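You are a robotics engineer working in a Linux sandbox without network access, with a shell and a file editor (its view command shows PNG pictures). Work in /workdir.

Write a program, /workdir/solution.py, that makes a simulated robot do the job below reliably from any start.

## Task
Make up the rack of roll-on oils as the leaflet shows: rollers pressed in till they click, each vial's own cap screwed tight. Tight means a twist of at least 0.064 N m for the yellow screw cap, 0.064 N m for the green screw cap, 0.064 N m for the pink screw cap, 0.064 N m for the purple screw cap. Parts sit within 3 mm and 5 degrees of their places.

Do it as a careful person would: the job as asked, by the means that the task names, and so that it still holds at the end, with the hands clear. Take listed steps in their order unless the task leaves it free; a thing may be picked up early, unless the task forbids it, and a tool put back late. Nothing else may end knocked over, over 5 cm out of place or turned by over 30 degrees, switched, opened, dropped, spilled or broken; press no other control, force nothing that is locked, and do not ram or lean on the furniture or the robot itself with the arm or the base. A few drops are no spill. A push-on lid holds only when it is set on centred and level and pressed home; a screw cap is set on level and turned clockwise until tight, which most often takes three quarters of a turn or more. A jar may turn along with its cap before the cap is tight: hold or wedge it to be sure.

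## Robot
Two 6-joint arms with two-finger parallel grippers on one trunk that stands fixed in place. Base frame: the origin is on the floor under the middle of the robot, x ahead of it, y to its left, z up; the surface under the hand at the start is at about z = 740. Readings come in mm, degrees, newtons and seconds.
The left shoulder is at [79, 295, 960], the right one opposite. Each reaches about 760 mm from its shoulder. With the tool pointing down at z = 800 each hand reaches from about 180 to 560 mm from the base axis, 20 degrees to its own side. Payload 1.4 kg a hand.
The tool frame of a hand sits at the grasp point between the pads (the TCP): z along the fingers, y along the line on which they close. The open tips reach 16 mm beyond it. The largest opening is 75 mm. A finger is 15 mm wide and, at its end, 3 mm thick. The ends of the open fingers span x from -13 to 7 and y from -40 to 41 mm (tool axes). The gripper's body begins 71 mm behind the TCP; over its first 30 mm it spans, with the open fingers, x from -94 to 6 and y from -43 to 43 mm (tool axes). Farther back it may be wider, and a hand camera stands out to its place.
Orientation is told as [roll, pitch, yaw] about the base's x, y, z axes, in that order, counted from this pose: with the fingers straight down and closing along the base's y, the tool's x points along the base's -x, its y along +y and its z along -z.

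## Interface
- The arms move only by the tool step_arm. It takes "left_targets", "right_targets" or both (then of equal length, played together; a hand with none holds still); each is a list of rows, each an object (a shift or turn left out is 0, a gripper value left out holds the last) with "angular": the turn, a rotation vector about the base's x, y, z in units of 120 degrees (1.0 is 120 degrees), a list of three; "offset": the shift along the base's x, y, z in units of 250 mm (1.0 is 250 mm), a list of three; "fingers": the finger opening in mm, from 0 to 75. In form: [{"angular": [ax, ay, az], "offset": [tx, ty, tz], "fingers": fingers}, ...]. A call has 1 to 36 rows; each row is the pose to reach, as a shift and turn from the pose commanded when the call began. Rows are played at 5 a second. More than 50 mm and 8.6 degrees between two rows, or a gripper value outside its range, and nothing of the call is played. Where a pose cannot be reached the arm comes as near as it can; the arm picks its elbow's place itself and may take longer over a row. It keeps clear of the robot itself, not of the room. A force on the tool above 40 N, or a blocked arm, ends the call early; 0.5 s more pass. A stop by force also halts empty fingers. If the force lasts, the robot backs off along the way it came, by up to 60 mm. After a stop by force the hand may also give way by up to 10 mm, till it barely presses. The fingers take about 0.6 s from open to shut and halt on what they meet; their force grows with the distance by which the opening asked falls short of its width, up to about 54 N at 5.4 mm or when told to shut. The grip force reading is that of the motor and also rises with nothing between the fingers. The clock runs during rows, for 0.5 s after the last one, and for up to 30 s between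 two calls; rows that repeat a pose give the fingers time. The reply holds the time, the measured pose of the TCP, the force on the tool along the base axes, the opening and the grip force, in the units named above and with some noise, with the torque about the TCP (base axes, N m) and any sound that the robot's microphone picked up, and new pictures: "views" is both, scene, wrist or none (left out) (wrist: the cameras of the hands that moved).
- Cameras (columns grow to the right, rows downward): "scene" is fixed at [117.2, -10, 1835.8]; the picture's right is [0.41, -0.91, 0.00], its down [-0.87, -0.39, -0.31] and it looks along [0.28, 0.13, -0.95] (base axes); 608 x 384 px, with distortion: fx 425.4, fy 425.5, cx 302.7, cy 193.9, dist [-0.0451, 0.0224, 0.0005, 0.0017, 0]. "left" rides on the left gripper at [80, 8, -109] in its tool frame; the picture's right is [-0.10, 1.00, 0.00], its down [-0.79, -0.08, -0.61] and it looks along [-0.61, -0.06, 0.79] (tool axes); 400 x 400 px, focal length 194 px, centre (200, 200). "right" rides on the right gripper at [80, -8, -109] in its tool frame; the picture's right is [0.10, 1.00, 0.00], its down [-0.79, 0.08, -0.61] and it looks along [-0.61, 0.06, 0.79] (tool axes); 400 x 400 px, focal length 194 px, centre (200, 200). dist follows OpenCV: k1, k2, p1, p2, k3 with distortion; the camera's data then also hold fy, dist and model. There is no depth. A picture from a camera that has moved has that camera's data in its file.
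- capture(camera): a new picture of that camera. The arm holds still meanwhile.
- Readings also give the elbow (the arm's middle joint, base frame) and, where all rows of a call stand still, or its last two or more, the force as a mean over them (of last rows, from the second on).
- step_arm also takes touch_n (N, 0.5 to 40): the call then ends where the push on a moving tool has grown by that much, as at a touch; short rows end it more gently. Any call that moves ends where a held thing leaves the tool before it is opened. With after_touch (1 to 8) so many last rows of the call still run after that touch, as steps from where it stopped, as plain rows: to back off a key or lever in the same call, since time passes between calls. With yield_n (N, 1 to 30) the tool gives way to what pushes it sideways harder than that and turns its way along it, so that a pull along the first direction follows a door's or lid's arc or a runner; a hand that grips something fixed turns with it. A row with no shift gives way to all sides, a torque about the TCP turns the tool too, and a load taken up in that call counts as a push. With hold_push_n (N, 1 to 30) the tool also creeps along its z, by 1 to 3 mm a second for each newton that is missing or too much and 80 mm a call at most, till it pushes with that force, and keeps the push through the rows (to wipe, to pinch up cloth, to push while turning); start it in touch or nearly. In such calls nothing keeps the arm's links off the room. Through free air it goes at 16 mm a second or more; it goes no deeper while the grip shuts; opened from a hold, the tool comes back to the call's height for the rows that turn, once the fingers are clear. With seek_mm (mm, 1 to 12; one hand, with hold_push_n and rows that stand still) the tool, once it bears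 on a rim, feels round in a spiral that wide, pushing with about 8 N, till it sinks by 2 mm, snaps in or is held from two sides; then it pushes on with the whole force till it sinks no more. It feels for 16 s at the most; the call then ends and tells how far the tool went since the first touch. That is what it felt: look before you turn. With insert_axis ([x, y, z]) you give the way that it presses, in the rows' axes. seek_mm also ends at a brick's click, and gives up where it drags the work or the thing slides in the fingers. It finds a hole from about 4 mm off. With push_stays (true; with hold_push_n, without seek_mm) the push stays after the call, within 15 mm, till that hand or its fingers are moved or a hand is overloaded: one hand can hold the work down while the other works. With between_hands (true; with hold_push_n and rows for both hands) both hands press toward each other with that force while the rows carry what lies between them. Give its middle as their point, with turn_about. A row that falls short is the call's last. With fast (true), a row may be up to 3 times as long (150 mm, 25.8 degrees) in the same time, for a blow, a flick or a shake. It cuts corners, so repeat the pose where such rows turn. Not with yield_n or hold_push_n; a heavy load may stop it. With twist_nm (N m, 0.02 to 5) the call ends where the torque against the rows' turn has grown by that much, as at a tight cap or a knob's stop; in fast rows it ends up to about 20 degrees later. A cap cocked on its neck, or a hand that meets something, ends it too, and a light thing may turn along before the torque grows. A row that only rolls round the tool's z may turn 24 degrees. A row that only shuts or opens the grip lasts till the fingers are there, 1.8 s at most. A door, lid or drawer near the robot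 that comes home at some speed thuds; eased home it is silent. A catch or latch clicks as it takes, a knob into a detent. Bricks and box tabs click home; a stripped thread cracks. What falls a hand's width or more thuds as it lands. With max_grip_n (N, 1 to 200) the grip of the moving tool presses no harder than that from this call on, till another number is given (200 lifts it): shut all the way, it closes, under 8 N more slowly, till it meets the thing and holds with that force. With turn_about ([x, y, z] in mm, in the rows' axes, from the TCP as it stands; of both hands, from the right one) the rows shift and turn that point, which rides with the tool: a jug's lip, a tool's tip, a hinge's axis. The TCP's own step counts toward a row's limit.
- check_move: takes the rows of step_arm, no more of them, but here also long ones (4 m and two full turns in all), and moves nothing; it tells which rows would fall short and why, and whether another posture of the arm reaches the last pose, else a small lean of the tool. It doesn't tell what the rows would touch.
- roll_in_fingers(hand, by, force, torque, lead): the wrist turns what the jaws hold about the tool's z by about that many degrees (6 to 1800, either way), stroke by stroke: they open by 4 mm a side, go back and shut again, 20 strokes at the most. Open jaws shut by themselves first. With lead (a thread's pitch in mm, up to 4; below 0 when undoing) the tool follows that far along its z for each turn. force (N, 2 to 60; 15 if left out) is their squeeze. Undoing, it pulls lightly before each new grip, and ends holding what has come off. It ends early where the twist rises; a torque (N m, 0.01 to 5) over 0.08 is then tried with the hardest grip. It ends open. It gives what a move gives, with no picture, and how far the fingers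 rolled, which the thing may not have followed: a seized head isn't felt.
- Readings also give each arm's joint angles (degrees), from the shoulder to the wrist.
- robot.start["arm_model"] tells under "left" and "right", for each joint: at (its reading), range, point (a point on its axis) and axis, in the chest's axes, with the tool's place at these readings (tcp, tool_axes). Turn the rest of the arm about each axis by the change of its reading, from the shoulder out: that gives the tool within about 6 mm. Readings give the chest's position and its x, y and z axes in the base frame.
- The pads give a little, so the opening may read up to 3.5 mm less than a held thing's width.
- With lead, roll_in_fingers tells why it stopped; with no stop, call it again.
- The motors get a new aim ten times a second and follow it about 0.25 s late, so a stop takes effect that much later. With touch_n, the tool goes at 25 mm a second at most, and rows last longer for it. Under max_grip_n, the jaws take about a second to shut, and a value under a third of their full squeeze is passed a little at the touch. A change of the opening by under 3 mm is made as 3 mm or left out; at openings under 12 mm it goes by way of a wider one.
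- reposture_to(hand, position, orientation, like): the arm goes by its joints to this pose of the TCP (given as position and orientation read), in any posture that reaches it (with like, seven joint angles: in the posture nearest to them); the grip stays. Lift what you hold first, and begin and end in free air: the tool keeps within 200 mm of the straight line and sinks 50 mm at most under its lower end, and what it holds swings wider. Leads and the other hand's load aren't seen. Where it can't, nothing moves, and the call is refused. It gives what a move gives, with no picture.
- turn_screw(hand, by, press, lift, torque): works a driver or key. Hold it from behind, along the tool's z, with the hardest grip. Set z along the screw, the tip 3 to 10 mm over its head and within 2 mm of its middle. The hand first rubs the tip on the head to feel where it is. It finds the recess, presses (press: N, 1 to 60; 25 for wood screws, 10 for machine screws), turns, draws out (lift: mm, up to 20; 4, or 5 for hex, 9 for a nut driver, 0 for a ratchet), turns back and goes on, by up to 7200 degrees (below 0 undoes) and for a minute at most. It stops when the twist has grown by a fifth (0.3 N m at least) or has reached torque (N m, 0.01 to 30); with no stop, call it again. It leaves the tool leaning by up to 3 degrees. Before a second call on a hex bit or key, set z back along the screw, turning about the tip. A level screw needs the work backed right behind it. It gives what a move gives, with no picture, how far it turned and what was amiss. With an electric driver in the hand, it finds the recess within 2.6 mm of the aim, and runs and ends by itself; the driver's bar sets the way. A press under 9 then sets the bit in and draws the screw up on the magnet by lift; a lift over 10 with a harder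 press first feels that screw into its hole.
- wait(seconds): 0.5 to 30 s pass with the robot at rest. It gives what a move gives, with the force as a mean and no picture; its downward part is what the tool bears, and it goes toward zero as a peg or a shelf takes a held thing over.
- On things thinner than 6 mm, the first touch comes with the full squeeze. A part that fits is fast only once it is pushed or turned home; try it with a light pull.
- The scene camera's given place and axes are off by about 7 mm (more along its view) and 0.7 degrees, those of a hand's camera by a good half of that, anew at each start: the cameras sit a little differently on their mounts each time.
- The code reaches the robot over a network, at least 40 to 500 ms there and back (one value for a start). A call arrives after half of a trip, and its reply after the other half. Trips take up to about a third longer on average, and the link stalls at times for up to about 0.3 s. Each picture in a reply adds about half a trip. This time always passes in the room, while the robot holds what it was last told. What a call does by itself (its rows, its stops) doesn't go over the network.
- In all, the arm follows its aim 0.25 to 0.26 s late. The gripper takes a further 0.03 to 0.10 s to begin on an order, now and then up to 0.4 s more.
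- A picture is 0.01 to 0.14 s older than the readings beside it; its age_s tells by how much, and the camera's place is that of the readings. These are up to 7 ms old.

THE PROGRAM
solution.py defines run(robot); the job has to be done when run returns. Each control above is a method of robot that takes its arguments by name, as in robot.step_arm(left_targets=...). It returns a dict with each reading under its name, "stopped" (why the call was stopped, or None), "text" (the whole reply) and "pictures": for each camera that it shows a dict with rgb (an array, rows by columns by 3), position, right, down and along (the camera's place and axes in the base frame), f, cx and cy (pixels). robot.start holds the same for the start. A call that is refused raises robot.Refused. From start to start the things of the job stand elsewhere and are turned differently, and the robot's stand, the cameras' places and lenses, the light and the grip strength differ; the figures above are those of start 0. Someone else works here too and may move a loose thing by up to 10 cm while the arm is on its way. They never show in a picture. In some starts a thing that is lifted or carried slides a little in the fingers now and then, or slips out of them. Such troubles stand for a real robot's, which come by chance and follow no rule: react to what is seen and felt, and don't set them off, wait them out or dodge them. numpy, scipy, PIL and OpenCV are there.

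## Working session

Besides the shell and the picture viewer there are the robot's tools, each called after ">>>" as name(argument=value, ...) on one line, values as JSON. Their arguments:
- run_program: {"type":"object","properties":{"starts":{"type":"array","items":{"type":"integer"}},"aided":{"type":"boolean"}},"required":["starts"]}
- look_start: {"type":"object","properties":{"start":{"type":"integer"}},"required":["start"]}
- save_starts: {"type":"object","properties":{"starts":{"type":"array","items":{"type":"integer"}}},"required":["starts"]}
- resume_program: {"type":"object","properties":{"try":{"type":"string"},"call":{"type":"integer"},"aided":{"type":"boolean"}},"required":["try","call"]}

Start 0 reads:
time_s: 0.0
left_position: [318.0, 227.9, 971.4]
left_orientation: [-0.4, 0.5, 0.0]
left_ft_force: [0.0, -0.4, 0.2]
left_wrist_torque: [-0.02, 0.0, -0.01]
left_grip_width: 75.1
left_grip_force: 0.1
left_joint angles: [13.2, 8.7, 0.0, 97.2, 74.5, 89.5, 13.1]
left_elbow: [117.9, 285.9, 1221.0]
right_position: [294.2, -408.2, 994.3]
right_orientation: [-0.7, 0.3, 0.0]
right_ft_force: [-0.2, 0.6, -1.2]
right_wrist_torque: [0.0, 0.01, 0.01]
right_grip_width: 75.1
right_grip_force: 0.1
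right_joint angles: [-20.8, 5.9, 0.0, 95.3, 79.0, 90.8, -20.8]
right_elbow: [104.0, -317.0, 1223.1]
chest position: [0.0, -0.0, 959.9]
chest axes: [[1.0, 0.0, 0.0], [0.0, 1.0, 0.0], [0.0, 0.0, 1.0]]
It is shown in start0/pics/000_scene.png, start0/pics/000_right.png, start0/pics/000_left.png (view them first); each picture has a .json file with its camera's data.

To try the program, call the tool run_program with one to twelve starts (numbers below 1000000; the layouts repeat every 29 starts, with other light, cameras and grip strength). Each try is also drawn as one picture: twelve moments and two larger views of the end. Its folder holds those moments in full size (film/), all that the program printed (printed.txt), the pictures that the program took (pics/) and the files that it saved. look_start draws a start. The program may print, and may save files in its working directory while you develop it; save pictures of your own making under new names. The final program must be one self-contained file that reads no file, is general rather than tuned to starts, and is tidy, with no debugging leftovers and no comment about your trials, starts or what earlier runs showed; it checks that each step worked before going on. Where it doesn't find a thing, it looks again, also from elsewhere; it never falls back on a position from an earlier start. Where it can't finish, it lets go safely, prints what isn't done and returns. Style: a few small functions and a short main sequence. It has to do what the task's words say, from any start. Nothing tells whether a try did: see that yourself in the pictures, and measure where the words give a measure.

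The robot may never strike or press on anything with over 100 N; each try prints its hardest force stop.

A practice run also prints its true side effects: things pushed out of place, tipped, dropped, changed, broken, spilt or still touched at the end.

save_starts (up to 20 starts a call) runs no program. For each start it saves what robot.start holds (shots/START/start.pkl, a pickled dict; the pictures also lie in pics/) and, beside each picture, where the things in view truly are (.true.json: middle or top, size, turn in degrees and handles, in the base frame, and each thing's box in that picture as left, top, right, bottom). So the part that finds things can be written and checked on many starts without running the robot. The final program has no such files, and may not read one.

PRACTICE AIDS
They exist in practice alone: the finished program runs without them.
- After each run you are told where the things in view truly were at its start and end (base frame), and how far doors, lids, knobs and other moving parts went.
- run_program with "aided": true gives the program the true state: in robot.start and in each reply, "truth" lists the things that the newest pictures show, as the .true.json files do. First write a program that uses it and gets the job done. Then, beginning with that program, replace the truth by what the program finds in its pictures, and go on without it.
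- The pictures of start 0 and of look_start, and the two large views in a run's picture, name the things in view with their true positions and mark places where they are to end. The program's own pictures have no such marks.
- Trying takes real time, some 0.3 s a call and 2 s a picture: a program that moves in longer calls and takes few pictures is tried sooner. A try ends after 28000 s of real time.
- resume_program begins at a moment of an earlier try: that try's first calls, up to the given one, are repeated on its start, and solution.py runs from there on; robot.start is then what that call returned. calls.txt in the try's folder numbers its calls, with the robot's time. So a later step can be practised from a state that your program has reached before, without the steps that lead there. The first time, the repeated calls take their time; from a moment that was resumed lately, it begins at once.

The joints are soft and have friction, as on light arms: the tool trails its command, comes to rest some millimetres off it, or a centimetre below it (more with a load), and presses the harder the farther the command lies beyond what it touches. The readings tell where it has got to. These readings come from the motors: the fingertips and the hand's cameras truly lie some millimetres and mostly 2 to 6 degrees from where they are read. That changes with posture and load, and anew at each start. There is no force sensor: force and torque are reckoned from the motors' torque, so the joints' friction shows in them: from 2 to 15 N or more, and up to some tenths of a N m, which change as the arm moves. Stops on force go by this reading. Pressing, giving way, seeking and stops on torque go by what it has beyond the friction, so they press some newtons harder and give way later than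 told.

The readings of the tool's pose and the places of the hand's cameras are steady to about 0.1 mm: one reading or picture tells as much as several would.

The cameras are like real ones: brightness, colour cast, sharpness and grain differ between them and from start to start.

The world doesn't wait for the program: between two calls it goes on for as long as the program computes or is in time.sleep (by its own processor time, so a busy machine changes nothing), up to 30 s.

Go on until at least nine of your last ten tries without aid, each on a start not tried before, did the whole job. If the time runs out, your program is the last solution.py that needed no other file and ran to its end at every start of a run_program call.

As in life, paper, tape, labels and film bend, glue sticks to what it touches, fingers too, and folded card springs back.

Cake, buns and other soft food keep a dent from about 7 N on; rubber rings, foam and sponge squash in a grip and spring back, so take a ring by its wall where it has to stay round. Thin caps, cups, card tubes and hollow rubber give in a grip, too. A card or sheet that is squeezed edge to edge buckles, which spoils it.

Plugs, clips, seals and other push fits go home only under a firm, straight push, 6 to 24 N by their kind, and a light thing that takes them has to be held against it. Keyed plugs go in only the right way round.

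```bash
cd /workdir; ls -laR . | head -50; cat start0/pics/*.json; nproc; free -g; python3 -V; python3 -c "import cv2, scipy, numpy; print(cv2.__version__, scipy.__version__, numpy.__version__)"; pip list 2>/dev/null
```

```text
.:
total 16
drwxr-xr-x  4 agent agent 4096 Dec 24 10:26 .
drwxr-xr-x 22 root  root  4096 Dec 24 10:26 ..
drwxr-xr-x  2 agent agent 4096 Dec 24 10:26 pics
drwxr-xr-x  3 agent agent 4096 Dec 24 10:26 start0

./pics:
total 8
drwxr-xr-x 2 agent agent 4096 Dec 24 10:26 .
drwxr-xr-x 4 agent agent 4096 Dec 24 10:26 ..

./start0:
total 12
drwxr-xr-x 3 agent agent 4096 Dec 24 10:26 .
drwxr-xr-x 4 agent agent 4096 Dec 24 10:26 ..
drwxr-xr-x 2 agent agent 4096 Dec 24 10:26 pics

./start0/pics:
total 724
drwxr-xr-x 2 agent agent   4096 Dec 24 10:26 .
drwxr-xr-x 3 agent agent   4096 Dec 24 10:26 ..
-rw-r--r-- 1 agent agent    198 Jan  1  1970 000_left.json
-rw-r--r-- 1 agent agent 188654 Jan  1  1970 000_left.png
-rw-r--r-- 1 agent agent    198 Jan  1  1970 000_right.json
-rw-r--r-- 1 agent agent 217271 Jan  1  1970 000_right.png
-rw-r--r-- 1 agent agent    273 Jan  1  1970 000_scene.json
-rw-r--r-- 1 agent agent 303595 Jan  1  1970 000_scene.png
{"position": [238.4, 237.0, 1082.5], "right": [0.0973, 0.9953, -0.0078], "down": [0.7923, -0.0727, 0.6057], "along": [0.6022, -0.0651, -0.7957], "f": 194.1, "cx": 200.0, "cy": 200.0, "age_s": 0.055}{"position": [214.8, -417.2, 1103.8], "right": [-0.0978, 0.9951, -0.0113], "down": [0.7903, 0.0846, 0.6068], "along": [0.6048, 0.0504, -0.7948], "f": 194.1, "cx": 200.0, "cy": 200.0, "age_s": 0.021}{"position": [117.2, -10.0, 1835.8], "right": [0.4091, -0.9125, 0.0], "down": [-0.8683, -0.3893, -0.3074], "along": [0.2805, 0.1258, -0.9516], "f": 425.4, "cx": 302.7, "cy": 193.9, "fy": 425.5, "dist": [-0.0451, 0.0224, 0.0005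, 0.0017, 0], "model": "radial", "age_s": 0.03}2
               total        used        free      shared  buff/cache   available
Mem:               3           0           3           0           0           3
Swap:              0           0           0
Python 3.13.15
4.12.0 1.16.1 2.3.5
```

View /workdir/start0/pics/000_scene.png

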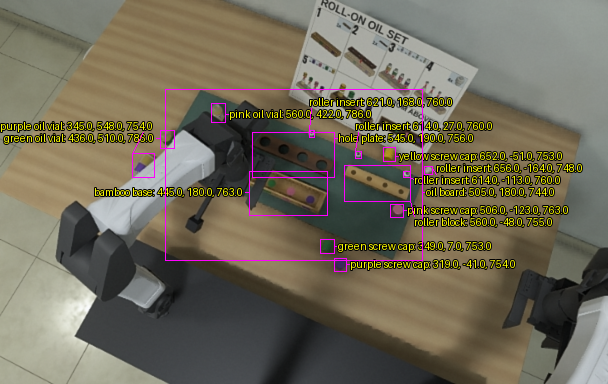

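View /workdir/start0/pics/000_right.png

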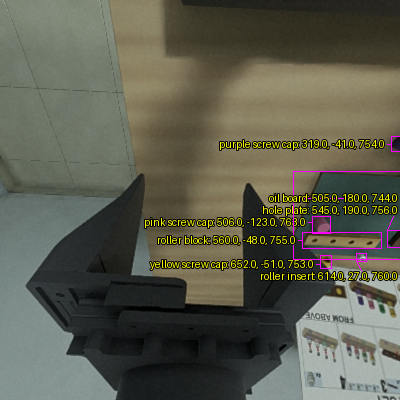

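View /workdir/start0/pics/000_left.png

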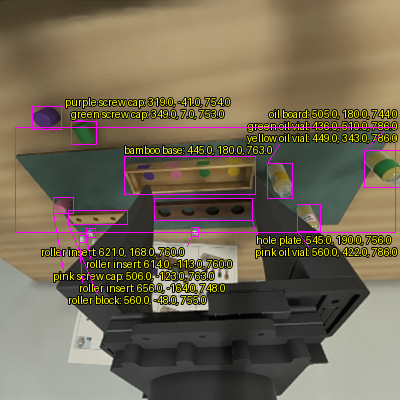

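>>> save_starts(starts=[0,1,2,3,4,5,6,7,8,9,10,11,12,13,14,15,16,17,18,19])

```text
shots/0: start.pkl, pics/000_scene.true.json, pics/000_right.true.json, pics/000_left.true.json
shots/1: start.pkl, pics/000_scene.true.json, pics/000_right.true.json, pics/000_left.true.json
shots/2: start.pkl, pics/000_scene.true.json, pics/000_right.true.json, pics/000_left.true.json
shots/3: start.pkl, pics/000_scene.true.json, pics/000_right.true.json, pics/000_left.true.json
shots/4: start.pkl, pics/000_scene.true.json, pics/000_right.true.json, pics/000_left.true.json
shots/5: start.pkl, pics/000_scene.true.json, pics/000_right.true.json, pics/000_left.true.json
shots/6: start.pkl, pics/000_scene.true.json, pics/000_right.true.json, pics/000_left.true.json
shots/7: start.pkl, pics/000_scene.true.json, pics/000_right.true.json, pics/000_left.true.json
shots/8: start.pkl, pics/000_scene.true.json, pics/000_right.true.json, pics/000_left.true.json
shots/9: start.pkl, pics/000_scene.true.json, pics/000_right.true.json, pics/000_left.true.json
shots/10: start.pkl, pics/000_scene.true.json, pics/000_right.true.json, pics/000_left.true.json
shots/11: start.pkl, pics/000_scene.true.json, pics/000_right.true.json, pics/000_left.true.json
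shots/12: start.pkl, pics/000_scene.true.json, pics/000_right.true.json, pics/000_left.true.json
shots/13: start.pkl, pics/000_scene.true.json, pics/000_right.true.json, pics/000_left.true.json
shots/14: start.pkl, pics/000_scene.true.json, pics/000_right.true.json, pics/000_left.true.json
shots/15: start.pkl, pics/000_scene.true.json, pics/000_right.true.json, pics/000_left.true.json
shots/16: start.pkl, pics/000_scene.true.json, pics/000_right.true.json, pics/000_left.true.json
shots/17: start.pkl, pics/000_scene.true.json, pics/000_right.true.json, pics/000_left.true.json
shots/18: start.pkl, pics/000_scene.true.json, pics/000_right.true.json, pics/000_left.true.json
shots/19: start.pkl, pics/000_scene.true.json, pics/000_right.true.json, pics/000_left.true.json
```

>>> look_start(start=1)

```text
time_s: 0.0
left_position: [258.7, 470.1, 968.3]
left_orientation: [1.0, -0.1, 0.4]
left_ft_force: [-0.2, 0.7, -0.4]
left_wrist_torque: [-0.03, 0.0, -0.03]
left_grip_width: 74.9
left_grip_force: 0.0
left_joint angles: [-34.6, 4.8, 0.0, 102.3, 72.3, 90.8, -34.2]
left_elbow: [94.0, 324.1, 1222.8]
right_position: [316.2, -107.2, 968.5]
right_orientation: [0.0, 0.0, 0.2]
right_ft_force: [0.2, -0.8, -0.2]
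right_wrist_torque: [-0.05, -0.04, -0.01]
right_grip_width: 74.9
right_grip_force: 0.1
right_joint angles: [32.7, 18.7, 0.0, 85.4, 76.0, 90.0, 32.5]
right_elbow: [148.1, -243.1, 1209.8]
chest position: [-0.0, 0.1, 959.9]
chest axes: [[1.0, 0.0, 0.0], [0.0, 1.0, 0.0], [0.0, 0.0, 1.0]]
pictures: runs/002_start1/pics/000_scene.png, runs/002_start1/pics/000_right.png, runs/002_start1/pics/000_left.png
```

```bash
cd /workdir; ls shots/0 shots/0/pics runs/*; cat shots/0/pics/000_scene.true.json; echo; python3 -c "
import pickle
s=pickle.load(open('shots/0/start.pkl','rb'))
for k,v in s.items():
    if k=='pictures':
        for c,p in v.items(): print(c,{a:(b if a!='rgb' else b.shape) for a,b in p.items()})
    else: print(k,':',v)
"
```

```text
runs/002_start1:
pics

shots/0:
pics
start.pkl

shots/0/pics:
000_left.json
000_left.png
000_left.true.json
000_right.json
000_right.png
000_right.true.json
000_scene.json
000_scene.png
000_scene.true.json
{"time_s": 0.0, "things": [{"name": "bamboo base", "centre": [445.0, 180.0, 763.0], "size": [238.0, 56.0, 28.0], "yaw": -90.0, "tilt": 0, "foot_top_z": [749.0, 777.0], "box": [249, 171, 327, 215]}, {"name": "hole plate", "centre": [545.0, 190.0, 756.0], "size": [226.0, 46.0, 14.0], "yaw": -90.0, "tilt": 0, "foot_top_z": [749.0, 763.0], "box": [252, 132, 334, 177]}, {"name": "yellow oil vial", "centre": [449.0, 343.0, 786.0], "size": [29.0, 29.0, 74.0], "yaw": 5.0, "tilt": 0, "foot_top_z": [749.0, 823.0]}, {"name": "green oil vial", "centre": [436.0, 510.0, 786.0], "size": [29.0, 29.0, 74.0], "yaw": 180.0, "tilt": 0, "foot_top_z": [749.0, 823.0], "box": [160, 130, 174, 148]}, {"name": "pink oil vial", "centre": [560.0, 422.0, 786.0], "size": [29.0, 29.0, 74.0], "yaw": -50.0, "tilt": 0, "foot_top_z": [749.0, 823.0], "box": [211, 103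, 225, 122]}, {"name": "purple oil vial", "centre": [345.0, 548.0, 754.0], "size": [29.0, 29.0, 74.0], "yaw": -92.0, "tilt": 91, "foot_top_z": [734.0, 773.0], "box": [132, 153, 154, 177]}, {"name": "roller insert", "centre": [614.0, 27.0, 760.0], "size": [17.0, 17.0, 22.0], "yaw": 141.0, "tilt": 0, "foot_top_z": [749.0, 771.0], "box": [355, 151, 361, 158]}, {"name": "yellow screw cap", "centre": [652.0, -51.0, 753.0], "size": [26.0, 26.0, 29.0], "yaw": -89.0, "tilt": 90, "foot_top_z": [737.0, 768.0], "box": [383, 147, 395, 161]}, {"name": "roller insert", "centre": [621.0, 168.0, 760.0], "size": [17.0, 17.0, 22.0], "yaw": -127.0, "tilt": 0, "foot_top_z": [749.0, 771.0], "box": [309, 130, 314, 137]}, {"name": "green screw cap", "centre": [349.0, 7.0, 753.0], "size": [26.0, 26.0, 29.0], "yaw": 92.0, "tilt": 89, "foot_top_z": [739.0, 766.0], "box": [320, 239, 334, 253]}, {"name": "roller insert", "centre": [614.0, -113.0, 760.0], "size": [17.0, 17.0, 22.0], "yaw": -22.0, "tilt": 0, "foot_top_z": [749.0, 771.0], "box": [403, 171, 410, 177]}, {"name": "pink screw cap", "centre": [506.0, -123.0, 763.0], "size": [26.0, 26.0, 29.0], "yaw": 4.0, "tilt": 0, "foot_top_z": [749.0, 778.0], "box": [390, 204, 403, 217]}, {"name": "roller insert", "centre": [656.0, -164.0, 748.0], "size": [17.0, 17.0, 22.0], "yaw": 71.0, "tilt": 90, "foot_top_z": [738.0, 758.0], "box": [424, 166, 432, 174]}, {"name": "purple screw cap", "centre": [319.0, -41.0, 754.0], "size": [26.0, 26.0, 29.0], "yaw": 16.0, "tilt": 0, "foot_top_z": [740.0, 769.0], "box": [334, 258, 346, 271]}, {"name": "oil board", "centre": [505.0, 180.0, 744.0], "size": [680.0, 240.0, 9.0], "yaw": -90.0, "tilt": 0, "foot_top_z": [740.0, 749.0], "box": [165, 89, 422, 260]}, {"name": "roller block", "centre": [560.0, -48.0, 755.0], "size":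 [176.0, 32.0, 13.0], "yaw": -90.0, "tilt": 0, "foot_top_z": [749.0, 762.0], "box": [344, 165, 410, 201]}]}
stopped : None
text : time_s: 0.0
left_position: [318.0, 227.9, 971.4]
left_orientation: [-0.4, 0.5, 0.0]
left_ft_force: [0.0, -0.4, 0.2]
left_wrist_torque: [-0.02, 0.0, -0.01]
left_grip_width: 75.1
left_grip_force: 0.1
left_joint angles: [13.2, 8.7, 0.0, 97.2, 74.5, 89.5, 13.1]
left_elbow: [117.9, 285.9, 1221.0]
right_position: [294.2, -408.2, 994.3]
right_orientation: [-0.7, 0.3, 0.0]
right_ft_force: [-0.2, 0.6, -1.2]
right_wrist_torque: [0.0, 0.01, 0.01]
right_grip_width: 75.1
right_grip_force: 0.1
right_joint angles: [-20.8, 5.9, 0.0, 95.3, 79.0, 90.8, -20.8]
right_elbow: [104.0, -317.0, 1223.1]
chest position: [0.0, -0.0, 959.9]
chest axes: [[1.0, 0.0, 0.0], [0.0, 1.0, 0.0], [0.0, 0.0, 1.0]]
time_s : 0.0
left_position : [318.0, 227.9, 971.4]
left_orientation : [-0.4, 0.5, 0.0]
left_ft_force : [0.0, -0.4, 0.2]
left_wrist_torque : [-0.02, 0.0, -0.01]
left_grip_width : 75.1
left_grip_force : 0.1
left_joint angles : [13.2, 8.7, 0.0, 97.2, 74.5, 89.5, 13.1]
left_elbow : [117.9, 285.9, 1221.0]
right_position : [294.2, -408.2, 994.3]
right_orientation : [-0.7, 0.3, 0.0]
right_ft_force : [-0.2, 0.6, -1.2]
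right_wrist_torque : [0.0, 0.01, 0.01]
right_grip_width : 75.1
right_grip_force : 0.1
right_joint angles : [-20.8, 5.9, 0.0, 95.3, 79.0, 90.8, -20.8]
right_elbow : [104.0, -317.0, 1223.1]
chest position : [0.0, -0.0, 959.9]
chest axes : [[1.0, 0.0, 0.0], [0.0, 1.0, 0.0], [0.0, 0.0, 1.0]]
scene {'position': array([ 117.2,  -10. , 1835.8]), 'right': array([ 0.4091, -0.9125,  0.    ]), 'down': array([-0.8683, -0.3893, -0.3074]), 'along': array([ 0.2805,  0.1258, -0.9516]), 'f': 425.4, 'cx': 302.7, 'cy': 193.9, 'fy': 425.5, 'dist': array([-0.0451,  0.0224,  0.0005,  0.0017,  0.    ]), 'model': 'radial', 'age_s': 0.03, 'rgb': (384, 608, 3)}
right {'position': array([ 214.8, -417.2, 1103.8]), 'right': array([-0.0978,  0.9951, -0.0113]), 'down': array([0.7903, 0.0846, 0.6068]), 'along': array([ 0.6048,  0.0504, -0.7948]), 'f': 194.1, 'cx': 200.0, 'cy': 200.0, 'age_s': 0.021, 'rgb': (400, 400, 3)}
left {'position': array([ 238.4,  237. , 1082.5]), 'right': array([ 0.0973,  0.9953, -0.0078]), 'down': array([ 0.7923, -0.0727,  0.6057]), 'along': array([ 0.6022, -0.0651, -0.7957]), 'f': 194.1, 'cx': 200.0, 'cy': 200.0, 'age_s': 0.055, 'rgb': (400, 400, 3)}
arm_model : {'left': {'at': [13.15, 8.72, 0.0, 97.19, 74.5, 89.5, 13.12], 'range': [[-148.0, 173.0], [-88.0, 118.0], [0.0, 0.0], [2.0, 175.0], [-88.0, 88.0], [2.0, 178.0], [-118.0, 118.0]], 'point': [[60.0, 300.0, -40.9], [79.5, 295.4, 0.0], [79.5, 295.4, 0.0], [118.5, 286.3, 260.9], [363.9, 229.0, 251.5], [401.9, 220.1, 177.2], [363.1, 228.9, 142.2]], 'axis': [[0.0, 0.0, -1.0], [0.2275, 0.9738, 0.0], [0.0, 0.0, 0.0], [0.2275, 0.9738, 0.0], [0.2275, 0.9738, 0.0], [0.9737, -0.2275, -0.0072], [0.009, 0.0068, 0.9999]], 'slides': [False, False, False, False, False, False, False], 'tcp': [317.9, 228.0, 11.6], 'tool_axes': [[-1.0, 0.0006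, 0.009], [0.0005, 1.0, -0.0068], [-0.009, -0.0068, -0.9999]]}, 'right': {'at': [-20.84, 5.85, 0.0, 95.27, 78.96, 90.76, -20.81], 'range': [[-148.0, 173.0], [-88.0, 118.0], [0.0, 0.0], [2.0, 175.0], [-88.0, 88.0], [2.0, 178.0], [-118.0, 118.0]], 'point': [[60.0, -300.0, -40.9], [78.7, -307.1, 0.0], [78.7, -307.1, 0.0], [103.9, -316.7, 262.6], [339.3, -406.3, 274.2], [376.2, -420.4, 200.2], [339.0, -406.7, 164.9]], 'axis': [[0.0, 0.0, 1.0], [0.3558, 0.9346, 0.0], [0.0, 0.0, 0.0], [0.3558, 0.9346, 0.0], [0.3558, 0.9346, 0.0], [-0.9346, 0.3558, 0.0014], [-0.006, -0.0119, -0.9999]], 'slides': [False, False, False, False, False, False, False], 'tcp': [294.2, -408.3, 34.2], 'tool_axes': [[-1.0, 0.0006, 0.006], [0.0006, 0.9999, -0.0119], [-0.006, -0.0119, -0.9999]]}}
```

View /workdir/runs/002_start1/pics/000_scene.png

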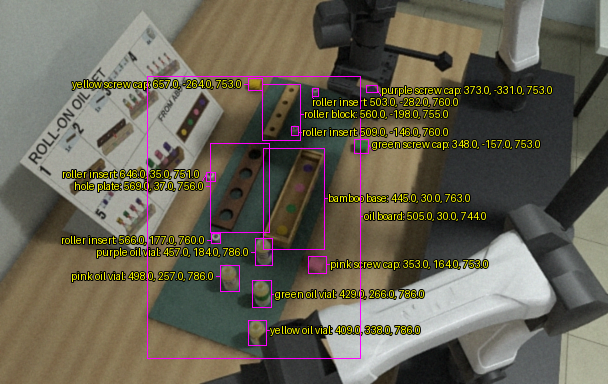

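>>> save_starts(starts=[20,21,22,23,24,25,26,27,28,29,30,31,32,33,34,35,36,37,38,39])

```text
shots/20: start.pkl, pics/000_scene.true.json, pics/000_right.true.json, pics/000_left.true.json
shots/21: start.pkl, pics/000_scene.true.json, pics/000_right.true.json, pics/000_left.true.json
shots/22: start.pkl, pics/000_scene.true.json, pics/000_right.true.json, pics/000_left.true.json
shots/23: start.pkl, pics/000_scene.true.json, pics/000_right.true.json, pics/000_left.true.json
shots/24: start.pkl, pics/000_scene.true.json, pics/000_right.true.json, pics/000_left.true.json
shots/25: start.pkl, pics/000_scene.true.json, pics/000_right.true.json, pics/000_left.true.json
shots/26: start.pkl, pics/000_scene.true.json, pics/000_right.true.json, pics/000_left.true.json
shots/27: start.pkl, pics/000_scene.true.json, pics/000_right.true.json, pics/000_left.true.json
shots/28: start.pkl, pics/000_scene.true.json, pics/000_right.true.json, pics/000_left.true.json
shots/29: start.pkl, pics/000_scene.true.json, pics/000_right.true.json, pics/000_left.true.json
shots/30: start.pkl, pics/000_scene.true.json, pics/000_right.true.json, pics/000_left.true.json
shots/31: start.pkl, pics/000_scene.true.json, pics/000_right.true.json, pics/000_left.true.json
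shots/32: start.pkl, pics/000_scene.true.json, pics/000_right.true.json, pics/000_left.true.json
shots/33: start.pkl, pics/000_scene.true.json, pics/000_right.true.json, pics/000_left.true.json
shots/34: start.pkl, pics/000_scene.true.json, pics/000_right.true.json, pics/000_left.true.json
shots/35: start.pkl, pics/000_scene.true.json, pics/000_right.true.json, pics/000_left.true.json
shots/36: start.pkl, pics/000_scene.true.json, pics/000_right.true.json, pics/000_left.true.json
shots/37: start.pkl, pics/000_scene.true.json, pics/000_right.true.json, pics/000_left.true.json
shots/38: start.pkl, pics/000_scene.true.json, pics/000_right.true.json, pics/000_left.true.json
shots/39: start.pkl, pics/000_scene.true.json, pics/000_right.true.json, pics/000_left.true.json
```

```bash
cd /workdir; mkdir -p dev view; cat > dev/summ.py <<'E'
import json,pickle,numpy as np
for s in range(0,32):
    th={}
    for c in ['scene','left','right']:
        for t in json.load(open(f'shots/{s}/pics/000_{c}.true.json'))['things']:
            th[(t['name'],tuple(t['centre']))]=t
    st=pickle.load(open(f'shots/{s}/start.pkl','rb'))
    p=st['pictures']['scene']
    print('==',s,'cam',p['position'],p['f'],p['rgb'].shape,'L',st['left_position'],'R',st['right_position'],st['chest position'])
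    print('   '+'; '.join(f"{t['name'].replace(' oil','').replace(' screw','').replace(' insert','')} {[int(x) for x in t['centre']]} y{t['yaw']:.0f}"+(f" T{t['tilt']}" if t['tilt']>3 else '') for t in sorted(th.values(),key=lambda t:t['name'].split()[-1])))
E
python3 dev/summ.py
```

```text
== 0 cam [ 117.2  -10.  1835.8] 425.4 (384, 608, 3) L [318.0, 227.9, 971.4] R [294.2, -408.2, 994.3] [0.0, -0.0, 959.9]
   bamboo base [445, 180, 763] y-90; roller block [560, -48, 755] y-90; oil board [505, 180, 744] y-90; yellow cap [652, -51, 753] y-89 T90; green cap [349, 7, 753] y92 T89; pink cap [506, -123, 763] y4; purple cap [319, -41, 754] y16; roller [614, 27, 760] y141; roller [621, 168, 760] y-127; roller [614, -113, 760] y-22; roller [656, -164, 748] y71 T90; hole plate [545, 190, 756] y-90; yellow vial [449, 343, 786] y5; green vial [436, 510, 786] y180; pink vial [560, 422, 786] y-50; purple vial [345, 548, 754] y-92 T91
== 1 cam [ 244.   563.7 1650.1] 490.4 (384, 608, 3) L [258.7, 470.1, 968.3] R [316.2, -107.2, 968.5] [-0.0, 0.1, 959.9]
   bamboo base [445, 30, 763] y-90; roller block [560, -198, 755] y-90; oil board [505, 30, 744] y-90; yellow cap [657, -264, 753] y-80 T89; green cap [348, -157, 753] y101 T89; pink cap [353, 164, 753] y-96 T89; purple cap [373, -331, 753] y143 T90; roller [566, 177, 760] y138; roller [646, 35, 751] y-116; roller [509, -146, 760] y33; roller [503, -282, 760] y-168; hole plate [569, 37, 756] y91; yellow vial [409, 338, 786] y146; green vial [429, 266, 786] y86; pink vial [498, 257, 786] y-155; purple vial [457, 184, 786] y-178
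== 2 cam [ 255.   101.6 1805.5] 421.6 (384, 608, 3) L [309.0, 130.3, 969.1] R [267.2, -455.7, 967.2] [-0.0, -0.1, 960.0]
   bamboo base [445, 80, 763] y-90; roller block [560, -148, 755] y-90; oil board [505, 80, 744] y-90; yellow cap [460, -177, 763] y11; green cap [659, -231, 753] y-86 T90; pink cap [506, -231, 763] y-34; purple cap [302, -128, 754] y56; roller [612, 43, 760] y67; roller [648, -70, 751] y-179; roller [479, -119, 760] y-173; roller [640, -146, 748] y75 T90; hole plate [545, 90, 756] y-90; yellow vial [457, 285, 786] y-123; green vial [397, 307, 786] y-122; pink vial [619, 328, 786] y-16; purple vial [390, 359, 786] y102
== 3 cam [ 245.  -499.1 1668.5] 414.0 (384, 608, 3) L [289.8, 270.0, 970.0] R [295.5, -410.7, 966.0] [0.0, -0.1, 960.0]
   bamboo base [441, 169, 763] y100; oil board [505, 180, 744] y-90; yellow cap [652, -159, 753] y76 T89; green cap [490, 5, 763] y-90; pink cap [413, 0, 763] y-135; purple cap [380, -205, 754] y33; roller [668, -8, 748] y37 T90; roller [602, 203, 760] y161; roller [488, -128, 760] y-176; roller [634, -97, 751] y94; hole plate [545, 190, 756] y-90; yellow vial [342, 391, 754] y-89 T91; green vial [456, 518, 786] y36; pink vial [604, 452, 786] y-60; purple vial [339, 287, 754] y95 T91
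== 4 cam [  46.9 -387.8 1670.1] 490.4 (384, 608, 3) L [301.8, 256.1, 993.1] R [290.9, -412.6, 967.7] [0.1, -0.2, 960.1]
   bamboo base [452, 197, 763] y103; oil board [505, 180, 744] y-90; yellow cap [521, -192, 753] y-166 T89; green cap [465, -111, 763] y10; pink cap [505, -64, 763] y-47; purple cap [333, -23, 754] y-145; roller [514, 10, 758] y-137 T135; roller [606, -18, 760] y81; roller [651, -47, 748] y-113 T90; roller [461, -43, 760] y-81; hole plate [584, 273, 756] y-86; yellow vial [339, 457, 754] y90 T90; green vial [436, 378, 786] y12; pink vial [532, 548, 777] y-10; purple vial [419, 515, 786] y175
== 5 cam [ 178.6  691.  1234.7] 490.4 (384, 608, 3) L [265.2, 52.6, 969.4] R [237.8, -490.4, 968.1] [0.0, 0.1, 959.9]
   bamboo base [445, -20, 763] y-90; oil board [505, -20, 744] y-90; yellow cap [465, -288, 763] y43; green cap [386, -196, 763] y113; pink cap [442, -195, 763] y38; purple cap [444, -342, 763] y60; roller [644, -145, 751] y65; roller [610, -114, 760] y89; roller [591, -313, 760] y56; roller [516, -199, 760] y78; hole plate [545, -10, 756] y-90; yellow vial [479, 193, 786] y-89; green vial [400, 194, 786] y-77; pink vial [554, 255, 786] y4; purple vial [340, -32, 754] y-90 T91
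== 6 cam [ -12.3 -633.5 1404.2] 490.4 (384, 608, 3) L [311.8, 122.7, 969.3] R [332.7, -212.2, 969.3] [-0.1, -0.0, 959.9]
   bamboo base [395, 86, 763] y104; roller block [560, -248, 755] y-90; oil board [505, -20, 744] y-90; yellow cap [502, -329, 763] y45; green cap [552, -389, 753] y0 T89; pink cap [651, -292, 753] y-92 T89; purple cap [288, -303, 754] y95; roller [599, -128, 760] y159; roller [602, 81, 760] y-103; roller [475, -262, 760] y89; roller [400, -201, 760] y156; hole plate [545, -10, 756] y-90; yellow vial [510, 157, 786] y-78; green vial [476, 245, 786] y12; pink vial [562, 219, 786] y92; purple vial [427, 362, 754] y2 T90
== 7 cam [ 331.9  870.8 1168.6] 485.2 (384, 608, 3) L [297.3, 151.8, 1017.7] R [272.4, -449.6, 1021.4] [0.1, 0.2, 960.2]
   bamboo base [499, 82, 763] y-91; oil board [559, 81, 744] y-91; yellow cap [530, -148, 763] y-26; green cap [668, -207, 763] y111; pink cap [539, -239, 763] y-57; purple cap [452, -208, 763] y58; roller [664, 11, 760] y155; roller [692, 125, 748] y-48 T90; roller [545, -92, 760] y-108; roller [487, -69, 760] y-127; hole plate [599, 90, 756] y-91; yellow vial [452, 378, 786] y143; green vial [451, 311, 786] y105; pink vial [678, 384, 786] y-91; purple vial [446, 255, 786] y-144
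== 8 cam [ 152.4 -420.2 1542.8] 454.2 (384, 608, 3) L [343.7, 193.5, 968.8] R [302.4, -134.6, 968.4] [-0.0, 0.1, 960.1]
   bamboo base [458, 70, 763] y-92; roller block [565, -161, 755] y-92; oil board [518, 68, 744] y-92; yellow cap [496, -253, 763] y-98; green cap [500, -139, 763] y26; pink cap [498, -82, 763] y-120; purple cap [319, -165, 754] y178; roller [529, -88, 757] y88 T90; roller [610, 42, 760] y-89; roller [397, -89, 760] y81; roller [470, -203, 760] y53; hole plate [558, 77, 756] y-92; yellow vial [352, 270, 754] y88 T91; green vial [478, 398, 786] y-16; pink vial [623, 337, 786] y-150; purple vial [450, 322, 786] y147
== 9 cam [ 264.9  735.3 1453. ] 445.2 (384, 608, 3) L [283.0, 177.3, 1028.1] R [273.8, -447.3, 1013.7] [-0.1, -0.1, 959.9]
   bamboo base [445, 80, 763] y-90; oil board [505, 80, 744] y-90; yellow cap [653, -215, 753] y93 T89; green cap [447, -104, 763] y-141; pink cap [514, -236, 763] y-25; purple cap [301, -138, 754] y-86; roller [614, 44, 760] y69; roller [637, 175, 751] y126; roller [511, -106, 760] y-93; roller [521, -176, 757] y86 T90; hole plate [545, 90, 756] y-90; yellow vial [525, 260, 786] y-90; green vial [450, 298, 786] y-166; pink vial [520, 363, 786] y-145; purple vial [412, 418, 786] y-14
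== 10 cam [ 169.5 -423.1 1678.5] 482.3 (384, 608, 3) L [312.0, 239.5, 1012.0] R [291.1, -413.2, 965.4] [0.1, -0.2, 960.0]
   bamboo base [445, 180, 763] y-90; oil board [505, 180, 744] y-90; yellow cap [623, -75, 763] y-16; green cap [409, -6, 763] y-35; pink cap [466, -194, 753] y-10 T89; purple cap [350, -64, 754] y-90; roller [634, -11, 751] y-97; roller [650, 48, 751] y174; roller [552, -157, 760] y111; roller [521, -17, 760] y2; hole plate [586, 289, 756] y65; yellow vial [449, 490, 786] y76; green vial [446, 341, 786] y16; pink vial [596, 449, 786] y-167; purple vial [388, 384, 786] y110
== 11 cam [2.6100e+02 1.0000e+00 1.8471e+03] 451.8 (384, 608, 3) L [340.1, 194.8, 968.6] R [287.5, -426.1, 987.9] [-0.1, 0.0, 960.0]
   bamboo base [445, 130, 763] y-90; roller block [560, -98, 755] y-90; oil board [505, 130, 744] y-90; yellow cap [479, -88, 763] y-7; green cap [490, -45, 763] y-90; pink cap [613, -119, 763] y-19; purple cap [408, -86, 763] y176; roller [609, 55, 760] y31; roller [534, -88, 760] y119; roller [555, -201, 760] y88; roller [507, -224, 748] y24 T90; hole plate [545, 140, 756] y-90; yellow vial [334, 246, 754] y-93 T91; green vial [446, 462, 786] y-114; pink vial [677, 344, 754] y-87 T91; purple vial [387, 297, 786] y71
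== 12 cam [ 287.8 -535.7 1656.6] 490.4 (384, 608, 3) L [335.7, 211.1, 967.9] R [274.6, -443.5, 966.7] [-0.1, 0.0, 959.9]
   bamboo base [445, 80, 763] y-90; oil board [505, 80, 744] y-90; yellow cap [654, -217, 753] y92 T90; green cap [659, -148, 753] y-98 T89; pink cap [494, -70, 763] y-66; purple cap [403, -258, 763] y49; roller [615, 77, 760] y108; roller [546, -48, 760] y-95; roller [487, -236, 760] y96; roller [505, -159, 760] y-78; hole plate [545, 90, 756] y-90; yellow vial [462, 395, 786] y69; green vial [423, 335, 786] y-33; pink vial [616, 318, 786] y42; purple vial [340, 274, 754] y-91 T91
== 13 cam [ 323.4  842.8 1228.2] 490.4 (384, 608, 3) L [340.3, 200.1, 968.7] R [287.1, -429.4, 966.9] [-0.0, 0.1, 960.0]
   bamboo base [445, 80, 763] y-90; roller block [560, -148, 755] y-90; oil board [505, 80, 744] y-90; yellow cap [511, -100, 763] y176; green cap [387, -46, 763] y-11; pink cap [461, -248, 763] y-8; purple cap [432, -148, 763] y44; roller [674, 56, 748] y159 T90; roller [600, 96, 760] y55; roller [622, -193, 760] y127; roller [453, -76, 760] y131; hole plate [545, 90, 756] y-90; yellow vial [462, 261, 786] y69; green vial [448, 396, 786] y45; pink vial [578, 352, 786] y-142; purple vial [347, 128, 754] y96 T90
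== 14 cam [ 214.8   10.8 1811.5] 446.6 (384, 608, 3) L [298.6, 149.5, 968.9] R [273.6, -443.1, 992.0] [-0.0, -0.1, 959.9]
   bamboo base [445, 80, 763] y-90; roller block [560, -148, 755] y-90; oil board [505, 80, 744] y-90; yellow cap [496, -294, 753] y-174 T89; green cap [486, -219, 763] y93; pink cap [467, -171, 763] y166; purple cap [251, -117, 754] y85; roller [643, 208, 751] y145; roller [619, -3, 760] y76; roller [597, -248, 760] y11; roller [542, -244, 760] y39; hole plate [545, 90, 756] y-90; yellow vial [453, 236, 786] y-55; green vial [465, 365, 786] y48; pink vial [607, 394, 786] y158; purple vial [403, 387, 786] y-26
== 15 cam [ 152.5  697.9 1358.4] 484.7 (384, 608, 3) L [297.0, 150.0, 969.0] R [267.3, -458.7, 967.5] [-0.0, 0.2, 959.8]
   bamboo base [445, 80, 763] y-90; roller block [560, -148, 755] y-90; oil board [505, 80, 744] y-90; yellow cap [656, -209, 753] y95 T90; green cap [474, -219, 763] y-73; pink cap [476, -99, 763] y-167; purple cap [408, -286, 753] y2 T90; roller [647, 73, 751] y-115; roller [636, 34, 751] y-137; roller [526, -50, 760] y-18; roller [599, -259, 760] y-63; hole plate [545, 90, 756] y-90; yellow vial [487, 247, 786] y-141; green vial [410, 336, 786] y-22; pink vial [546, 342, 786] y39; purple vial [338, 184, 754] y-85 T91
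== 16 cam [ 259.6  598.7 1567.2] 482.8 (384, 608, 3) L [275.9, 440.1, 966.5] R [328.1, -219.6, 969.2] [-0.1, 0.3, 959.8]
   bamboo base [445, 30, 763] y-90; roller block [560, -198, 755] y-90; oil board [505, 30, 744] y-90; yellow cap [622, -212, 763] y-80; green cap [354, -127, 753] y-95 T90; pink cap [390, -90, 763] y-88; purple cap [458, -293, 763] y172; roller [601, -164, 757] y-93 T90; roller [595, -23, 760] y28; roller [514, -162, 760] y-133; roller [517, -263, 760] y-105; hole plate [609, 123, 756] y99; yellow vial [452, 343, 786] y-22; green vial [524, 200, 786] y98; pink vial [549, 322, 786] y13; purple vial [526, 108, 786] y-115
== 17 cam [ 276.   -34.  1860.9] 475.6 (384, 608, 3) L [334.9, 212.0, 969.7] R [277.6, -441.3, 998.6] [-0.0, -0.1, 960.0]
   bamboo base [479, 62, 763] y-82; oil board [555, 80, 744] y-90; yellow cap [553, -241, 763] y-97; green cap [524, -129, 763] y75; pink cap [475, -100, 763] y-90; purple cap [320, -171, 754] y94; roller [697, 121, 749] y97 T135; roller [582, -52, 760] y156; roller [516, -194, 760] y-123; roller [580, -115, 760] y140; hole plate [595, 90, 756] y-90; yellow vial [437, 234, 786] y29; green vial [387, 333, 754] y-86 T91; pink vial [576, 379, 786] y-42; purple vial [526, 459, 754] y173 T91
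== 18 cam [ 276.3 -513.3 1666.4] 490.4 (384, 608, 3) L [289.4, 167.4, 996.1] R [284.9, -429.2, 965.8] [-0.1, 0.1, 960.1]
   bamboo base [445, 130, 763] y-90; oil board [505, 130, 744] y-90; yellow cap [654, -205, 753] y-99 T89; green cap [496, -77, 763] y80; pink cap [451, -22, 763] y-8; purple cap [412, -157, 763] y-156; roller [593, 19, 760] y145; roller [597, -81, 760] y22; roller [324, -11, 748] y-49 T90; roller [528, -13, 760] y3; hole plate [545, 140, 756] y-90; yellow vial [398, 405, 786] y-116; green vial [473, 289, 786] y-127; pink vial [595, 376, 786] y-172; purple vial [455, 463, 786] y80
== 19 cam [ 171.3 -218.6 1804.7] 434.9 (384, 608, 3) L [341.7, 197.3, 969.0] R [281.4, -433.0, 966.9] [-0.1, -0.0, 960.1]
   bamboo base [434, 128, 763] y-82; roller block [560, -148, 755] y-90; oil board [505, 80, 744] y-90; yellow cap [501, -252, 763] y77; green cap [490, -95, 763] y-90; pink cap [640, -275, 753] y48 T90; purple cap [353, -301, 754] y163; roller [541, -46, 760] y118; roller [618, -97, 760] y33; roller [613, -180, 760] y-7; roller [507, -134, 760] y6; hole plate [589, 114, 756] y79; yellow vial [325, 329, 754] y90 T90; green vial [446, 416, 786] y-177; pink vial [510, 415, 786] y158; purple vial [467, 312, 786] y70
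== 20 cam [ 257.4 -619.9 1610.8] 490.4 (384, 608, 3) L [302.0, 139.5, 1020.1] R [258.0, -466.0, 966.4] [0.0, -0.1, 960.0]
   bamboo base [444, 87, 763] y-91; oil board [504, 86, 744] y-91; yellow cap [645, -262, 753] y60 T89; green cap [510, -224, 763] y-85; pink cap [357, -32, 753] y98 T89; purple cap [430, -300, 754] y-53; roller [632, -17, 752] y-100 T4; roller [556, -74, 765] y53; roller [339, -58, 748] y58 T90; roller [594, -219, 757] y86 T90; hole plate [584, 156, 756] y93; yellow vial [438, 366, 786] y22; green vial [340, 261, 754] y-93 T91; pink vial [560, 410, 786] y63; purple vial [341, 403, 754] y95 T91
== 21 cam [ 233.9  108.6 1798. ] 490.4 (384, 608, 3) L [309.5, 128.2, 968.7] R [248.4, -481.2, 1022.4] [-0.0, 0.0, 960.1]
   bamboo base [445, 30, 763] y-90; oil board [505, 30, 744] y-90; yellow cap [466, -247, 763] y11; green cap [517, -285, 763] y-176; pink cap [354, -125, 753] y-92 T89; purple cap [395, -295, 763] y-172; roller [611, -19, 760] y157; roller [621, -108, 760] y20; roller [506, -121, 760] y156; roller [478, -302, 760] y52; hole plate [545, 40, 756] y-90; yellow vial [472, 332, 786] y-72; green vial [409, 294, 786] y153; pink vial [586, 283, 786] y6; purple vial [394, 217, 786] y-39
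== 22 cam [ 118.5  850.2 1261.8] 490.4 (384, 608, 3) L [313.1, 242.5, 968.5] R [287.1, -418.7, 965.9] [0.2, -0.0, 959.8]
   bamboo base [445, 180, 763] y-90; roller block [560, -48, 755] y-90; oil board [505, 180, 744] y-90; yellow cap [498, -59, 763] y-6; green cap [503, -154, 763] y-9; pink cap [388, -5, 763] y-5; purple cap [327, -54, 754] y-176; roller [611, 187, 760] y1; roller [648, 107, 751] y-1; roller [597, -52, 760] y51; roller [591, -126, 760] y-92; hole plate [545, 190, 756] y-90; yellow vial [477, 361, 786] y75; green vial [413, 333, 786] y-21; pink vial [613, 453, 786] y-141; purple vial [394, 401, 786] y-53
== 23 cam [  94.8 -749.3 1056.6] 490.4 (384, 608, 3) L [371.9, 199.4, 969.6] R [299.0, -149.5, 968.8] [-0.1, 0.0, 960.0]
   bamboo base [445, 80, 763] y-90; roller block [560, -148, 755] y-90; oil board [505, 80, 744] y-90; yellow cap [401, -80, 763] y97; green cap [651, -205, 753] y-94 T89; pink cap [486, -249, 763] y14; purple cap [359, -170, 753] y-90 T89; roller [604, -128, 760] y12; roller [594, 9, 760] y-32; roller [542, -305, 748] y20 T90; roller [503, -84, 760] y79; hole plate [545, 90, 756] y-90; yellow vial [398, 278, 786] y-78; green vial [336, 346, 754] y96 T90; pink vial [509, 396, 786] y153; purple vial [453, 267, 786] y75
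== 24 cam [ 114.4 -434.9 1725.8] 490.4 (384, 608, 3) L [279.5, 433.8, 967.5] R [239.6, -489.3, 1009.3] [-0.1, -0.2, 959.9]
   bamboo base [495, 30, 763] y-90; yellow cap [560, -189, 763] y120; green cap [661, -241, 763] y-144; pink cap [564, -253, 763] y108; purple cap [395, -226, 754] y-2; roller [647, -144, 760] y100; roller [645, -186, 760] y60; roller [525, -273, 760] y103; roller [556, -343, 748] y-108 T90; hole plate [631, 18, 756] y-104; yellow vial [502, 343, 786] y-55; green vial [522, 194, 786] y123; pink vial [716, 268, 772] y-50 T55; purple vial [438, 265, 786] y-62
== 25 cam [ 320.7  585.  1480.1] 399.3 (384, 608, 3) L [302.3, 142.7, 989.3] R [316.1, -107.2, 968.8] [0.1, 0.0, 960.1]
   bamboo base [495, 30, 763] y-90; roller block [610, -198, 755] y-90; oil board [555, 30, 744] y-90; yellow cap [565, -265, 763] y85; green cap [527, -175, 763] y59; pink cap [475, -150, 763] y-90; purple cap [487, -267, 763] y113; roller [643, 93, 760] y68; roller [669, -92, 760] y-4; roller [548, -11, 760] y68; roller [657, -193, 760] y-176; hole plate [595, 40, 756] y-90; yellow vial [439, 332, 786] y-32; green vial [495, 258, 786] y-88; pink vial [575, 222, 786] y119; purple vial [451, 201, 786] y9
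== 26 cam [ 293.2  639.7 1632.3] 490.4 (384, 608, 3) L [252.9, 473.2, 999.7] R [270.2, -451.3, 1023.2] [0.2, 0.1, 960.1]
   bamboo base [445, 80, 763] y-90; yellow cap [494, -136, 763] y92; green cap [522, 73, 763] y-116; pink cap [425, -100, 763] y-90; purple cap [425, -214, 763] y41; roller [535, -45, 760] y82; roller [598, -40, 760] y-78; roller [519, 143, 760] y-76; roller [487, -219, 760] y-17; hole plate [592, 125, 756] y82; yellow vial [454, 383, 786] y-129; green vial [514, 185, 786] y-111; pink vial [612, 363, 786] y28; purple vial [504, 235, 786] y8
== 27 cam [ 251.5  173.  1843.2] 427.3 (384, 608, 3) L [271.3, 455.6, 968.4] R [253.8, -474.2, 967.6] [-0.0, 0.1, 959.9]
   bamboo base [495, 30, 763] y-90; yellow cap [538, -167, 763] y99; green cap [475, -132, 763] y64; pink cap [661, -308, 763] y-89; purple cap [444, -263, 763] y60; roller [698, -39, 751] y179; roller [655, 51, 760] y-175; roller [424, -120, 748] y-179 T90; roller [507, -350, 748] y-70 T90; hole plate [595, 40, 756] y-90; yellow vial [515, 280, 786] y75; green vial [465, 265, 786] y125; pink vial [597, 351, 786] y-167; purple vial [460, 188, 786] y46
== 28 cam [ 363.3 -718.9 1362.2] 453.7 (384, 608, 3) L [313.5, 117.4, 968.4] R [286.2, -170.5, 1018.2] [-0.1, 0.2, 960.0]
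   bamboo base [445, 30, 763] y-90; roller block [560, -198, 755] y-90; oil board [505, 30, 744] y-90; yellow cap [606, -308, 763] y-82; green cap [499, -285, 763] y17; pink cap [451, -155, 763] y-93; purple cap [307, -231, 754] y-36; roller [618, -87, 760] y93; roller [646, -4, 751] y-80; roller [388, -128, 760] y17; roller [622, -235, 760] y-133; hole plate [545, 40, 756] y-90; yellow vial [525, 210, 786] y-90; green vial [411, 339, 786] y-59; pink vial [600, 328, 786] y-46; purple vial [420, 206, 786] y-40
== 29 cam [ -64.7 1127.9 1550.7] 490.4 (384, 608, 3) L [302.5, 248.9, 971.0] R [293.7, -407.8, 989.2] [0.0, 0.0, 959.9]
   bamboo base [445, 180, 763] y-90; roller block [560, -48, 755] y-90; oil board [505, 180, 744] y-90; yellow cap [652, -51, 753] y-89 T90; green cap [349, 7, 753] y92 T89; pink cap [506, -123, 763] y4; purple cap [319, -41, 754] y16; roller [614, 27, 760] y141; roller [621, 168, 760] y-127; roller [656, -164, 748] y71 T90; hole plate [545, 190, 756] y-90; yellow vial [449, 343, 786] y5; green vial [436, 510, 786] y180; pink vial [560, 422, 786] y-50; purple vial [345, 548, 754] y-92 T91
== 30 cam [ 288.5  297.6 1708.4] 452.0 (384, 608, 3) L [306.7, 127.6, 969.0] R [256.5, -90.3, 997.9] [-0.0, -0.3, 959.9]
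   bamboo base [445, 30, 763] y-90; roller block [560, -198, 755] y-90; oil board [505, 30, 744] y-90; yellow cap [657, -264, 753] y-80 T89; green cap [348, -157, 753] y101 T89; pink cap [353, 164, 753] y-96 T89; purple cap [373, -331, 753] y143 T90; roller [566, 177, 760] y138; roller [646, 35, 751] y-116; roller [509, -146, 760] y33; roller [503, -282, 760] y-168; hole plate [569, 37, 756] y91; yellow vial [409, 338, 786] y146; green vial [429, 266, 786] y86; pink vial [498, 257, 786] y-155; purple vial [457, 184, 786] y-178
== 31 cam [ 187.8  290.7 1729.5] 418.5 (384, 608, 3) L [307.8, 130.8, 969.7] R [301.9, -142.9, 993.7] [0.1, -0.1, 959.9]
   bamboo base [445, 80, 763] y-90; roller block [560, -148, 755] y-90; oil board [505, 80, 744] y-90; yellow cap [460, -177, 763] y11; green cap [659, -231, 753] y-86 T90; pink cap [506, -231, 763] y-34; purple cap [302, -128, 754] y56; roller [612, 43, 760] y67; roller [648, -70, 751] y-179; roller [479, -119, 760] y-173; roller [640, -146, 748] y75 T90; hole plate [545, 90, 756] y-90; yellow vial [457, 285, 786] y-123; green vial [397, 307, 786] y-122; pink vial [619, 328, 786] y-16; purple vial [390, 359, 786] y102
```

```bash
cd /workdir; cat > dev/mont.py <<'E'
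import sys,cv2,numpy as np
def mont(files,cols,scale=1.0,out='view/m.png',labels=None):
    ims=[cv2.imread(f) if isinstance(f,str) else f for f in files]
    ims=[cv2.resize(i,None,fx=scale,fy=scale,interpolation=cv2.INTER_CUBIC) for i in ims]
    h=max(i.shape[0] for i in ims); w=max(i.shape[1] for i in ims)
    rows=(len(ims)+cols-1)//cols
    M=np.zeros((rows*h,cols*w,3),np.uint8)
    for k,i in enumerate(ims):
        r,c=divmod(k,cols); M[r*h:r*h+i.shape[0],c*w:c*w+i.shape[1]]=i
        lab=labels[k] if labels else (files[k][-28:] if isinstance(files[k],str) else str(k))
        cv2.putText(M,lab,(c*w+3,r*h+12),0,0.4,(0,255,255),1)
    cv2.imwrite(out,M)
if __name__=='__main__':
    mont(sys.argv[4:],int(sys.argv[1]),float(sys.argv[2]),sys.argv[3])
E
python3 dev/mont.py 3 1 view/m.png shots/{0,2,3,4,5,7,11,14,23}/pics/000_scene.png
python3 -c "
import cv2
i=cv2.imread('shots/11/pics/000_scene.png'); cv2.imwrite('view/a.png',cv2.resize(i,None,fx=2.5,fy=2.5,interpolation=cv2.INTER_CUBIC))"
```

```text
(no output)
```

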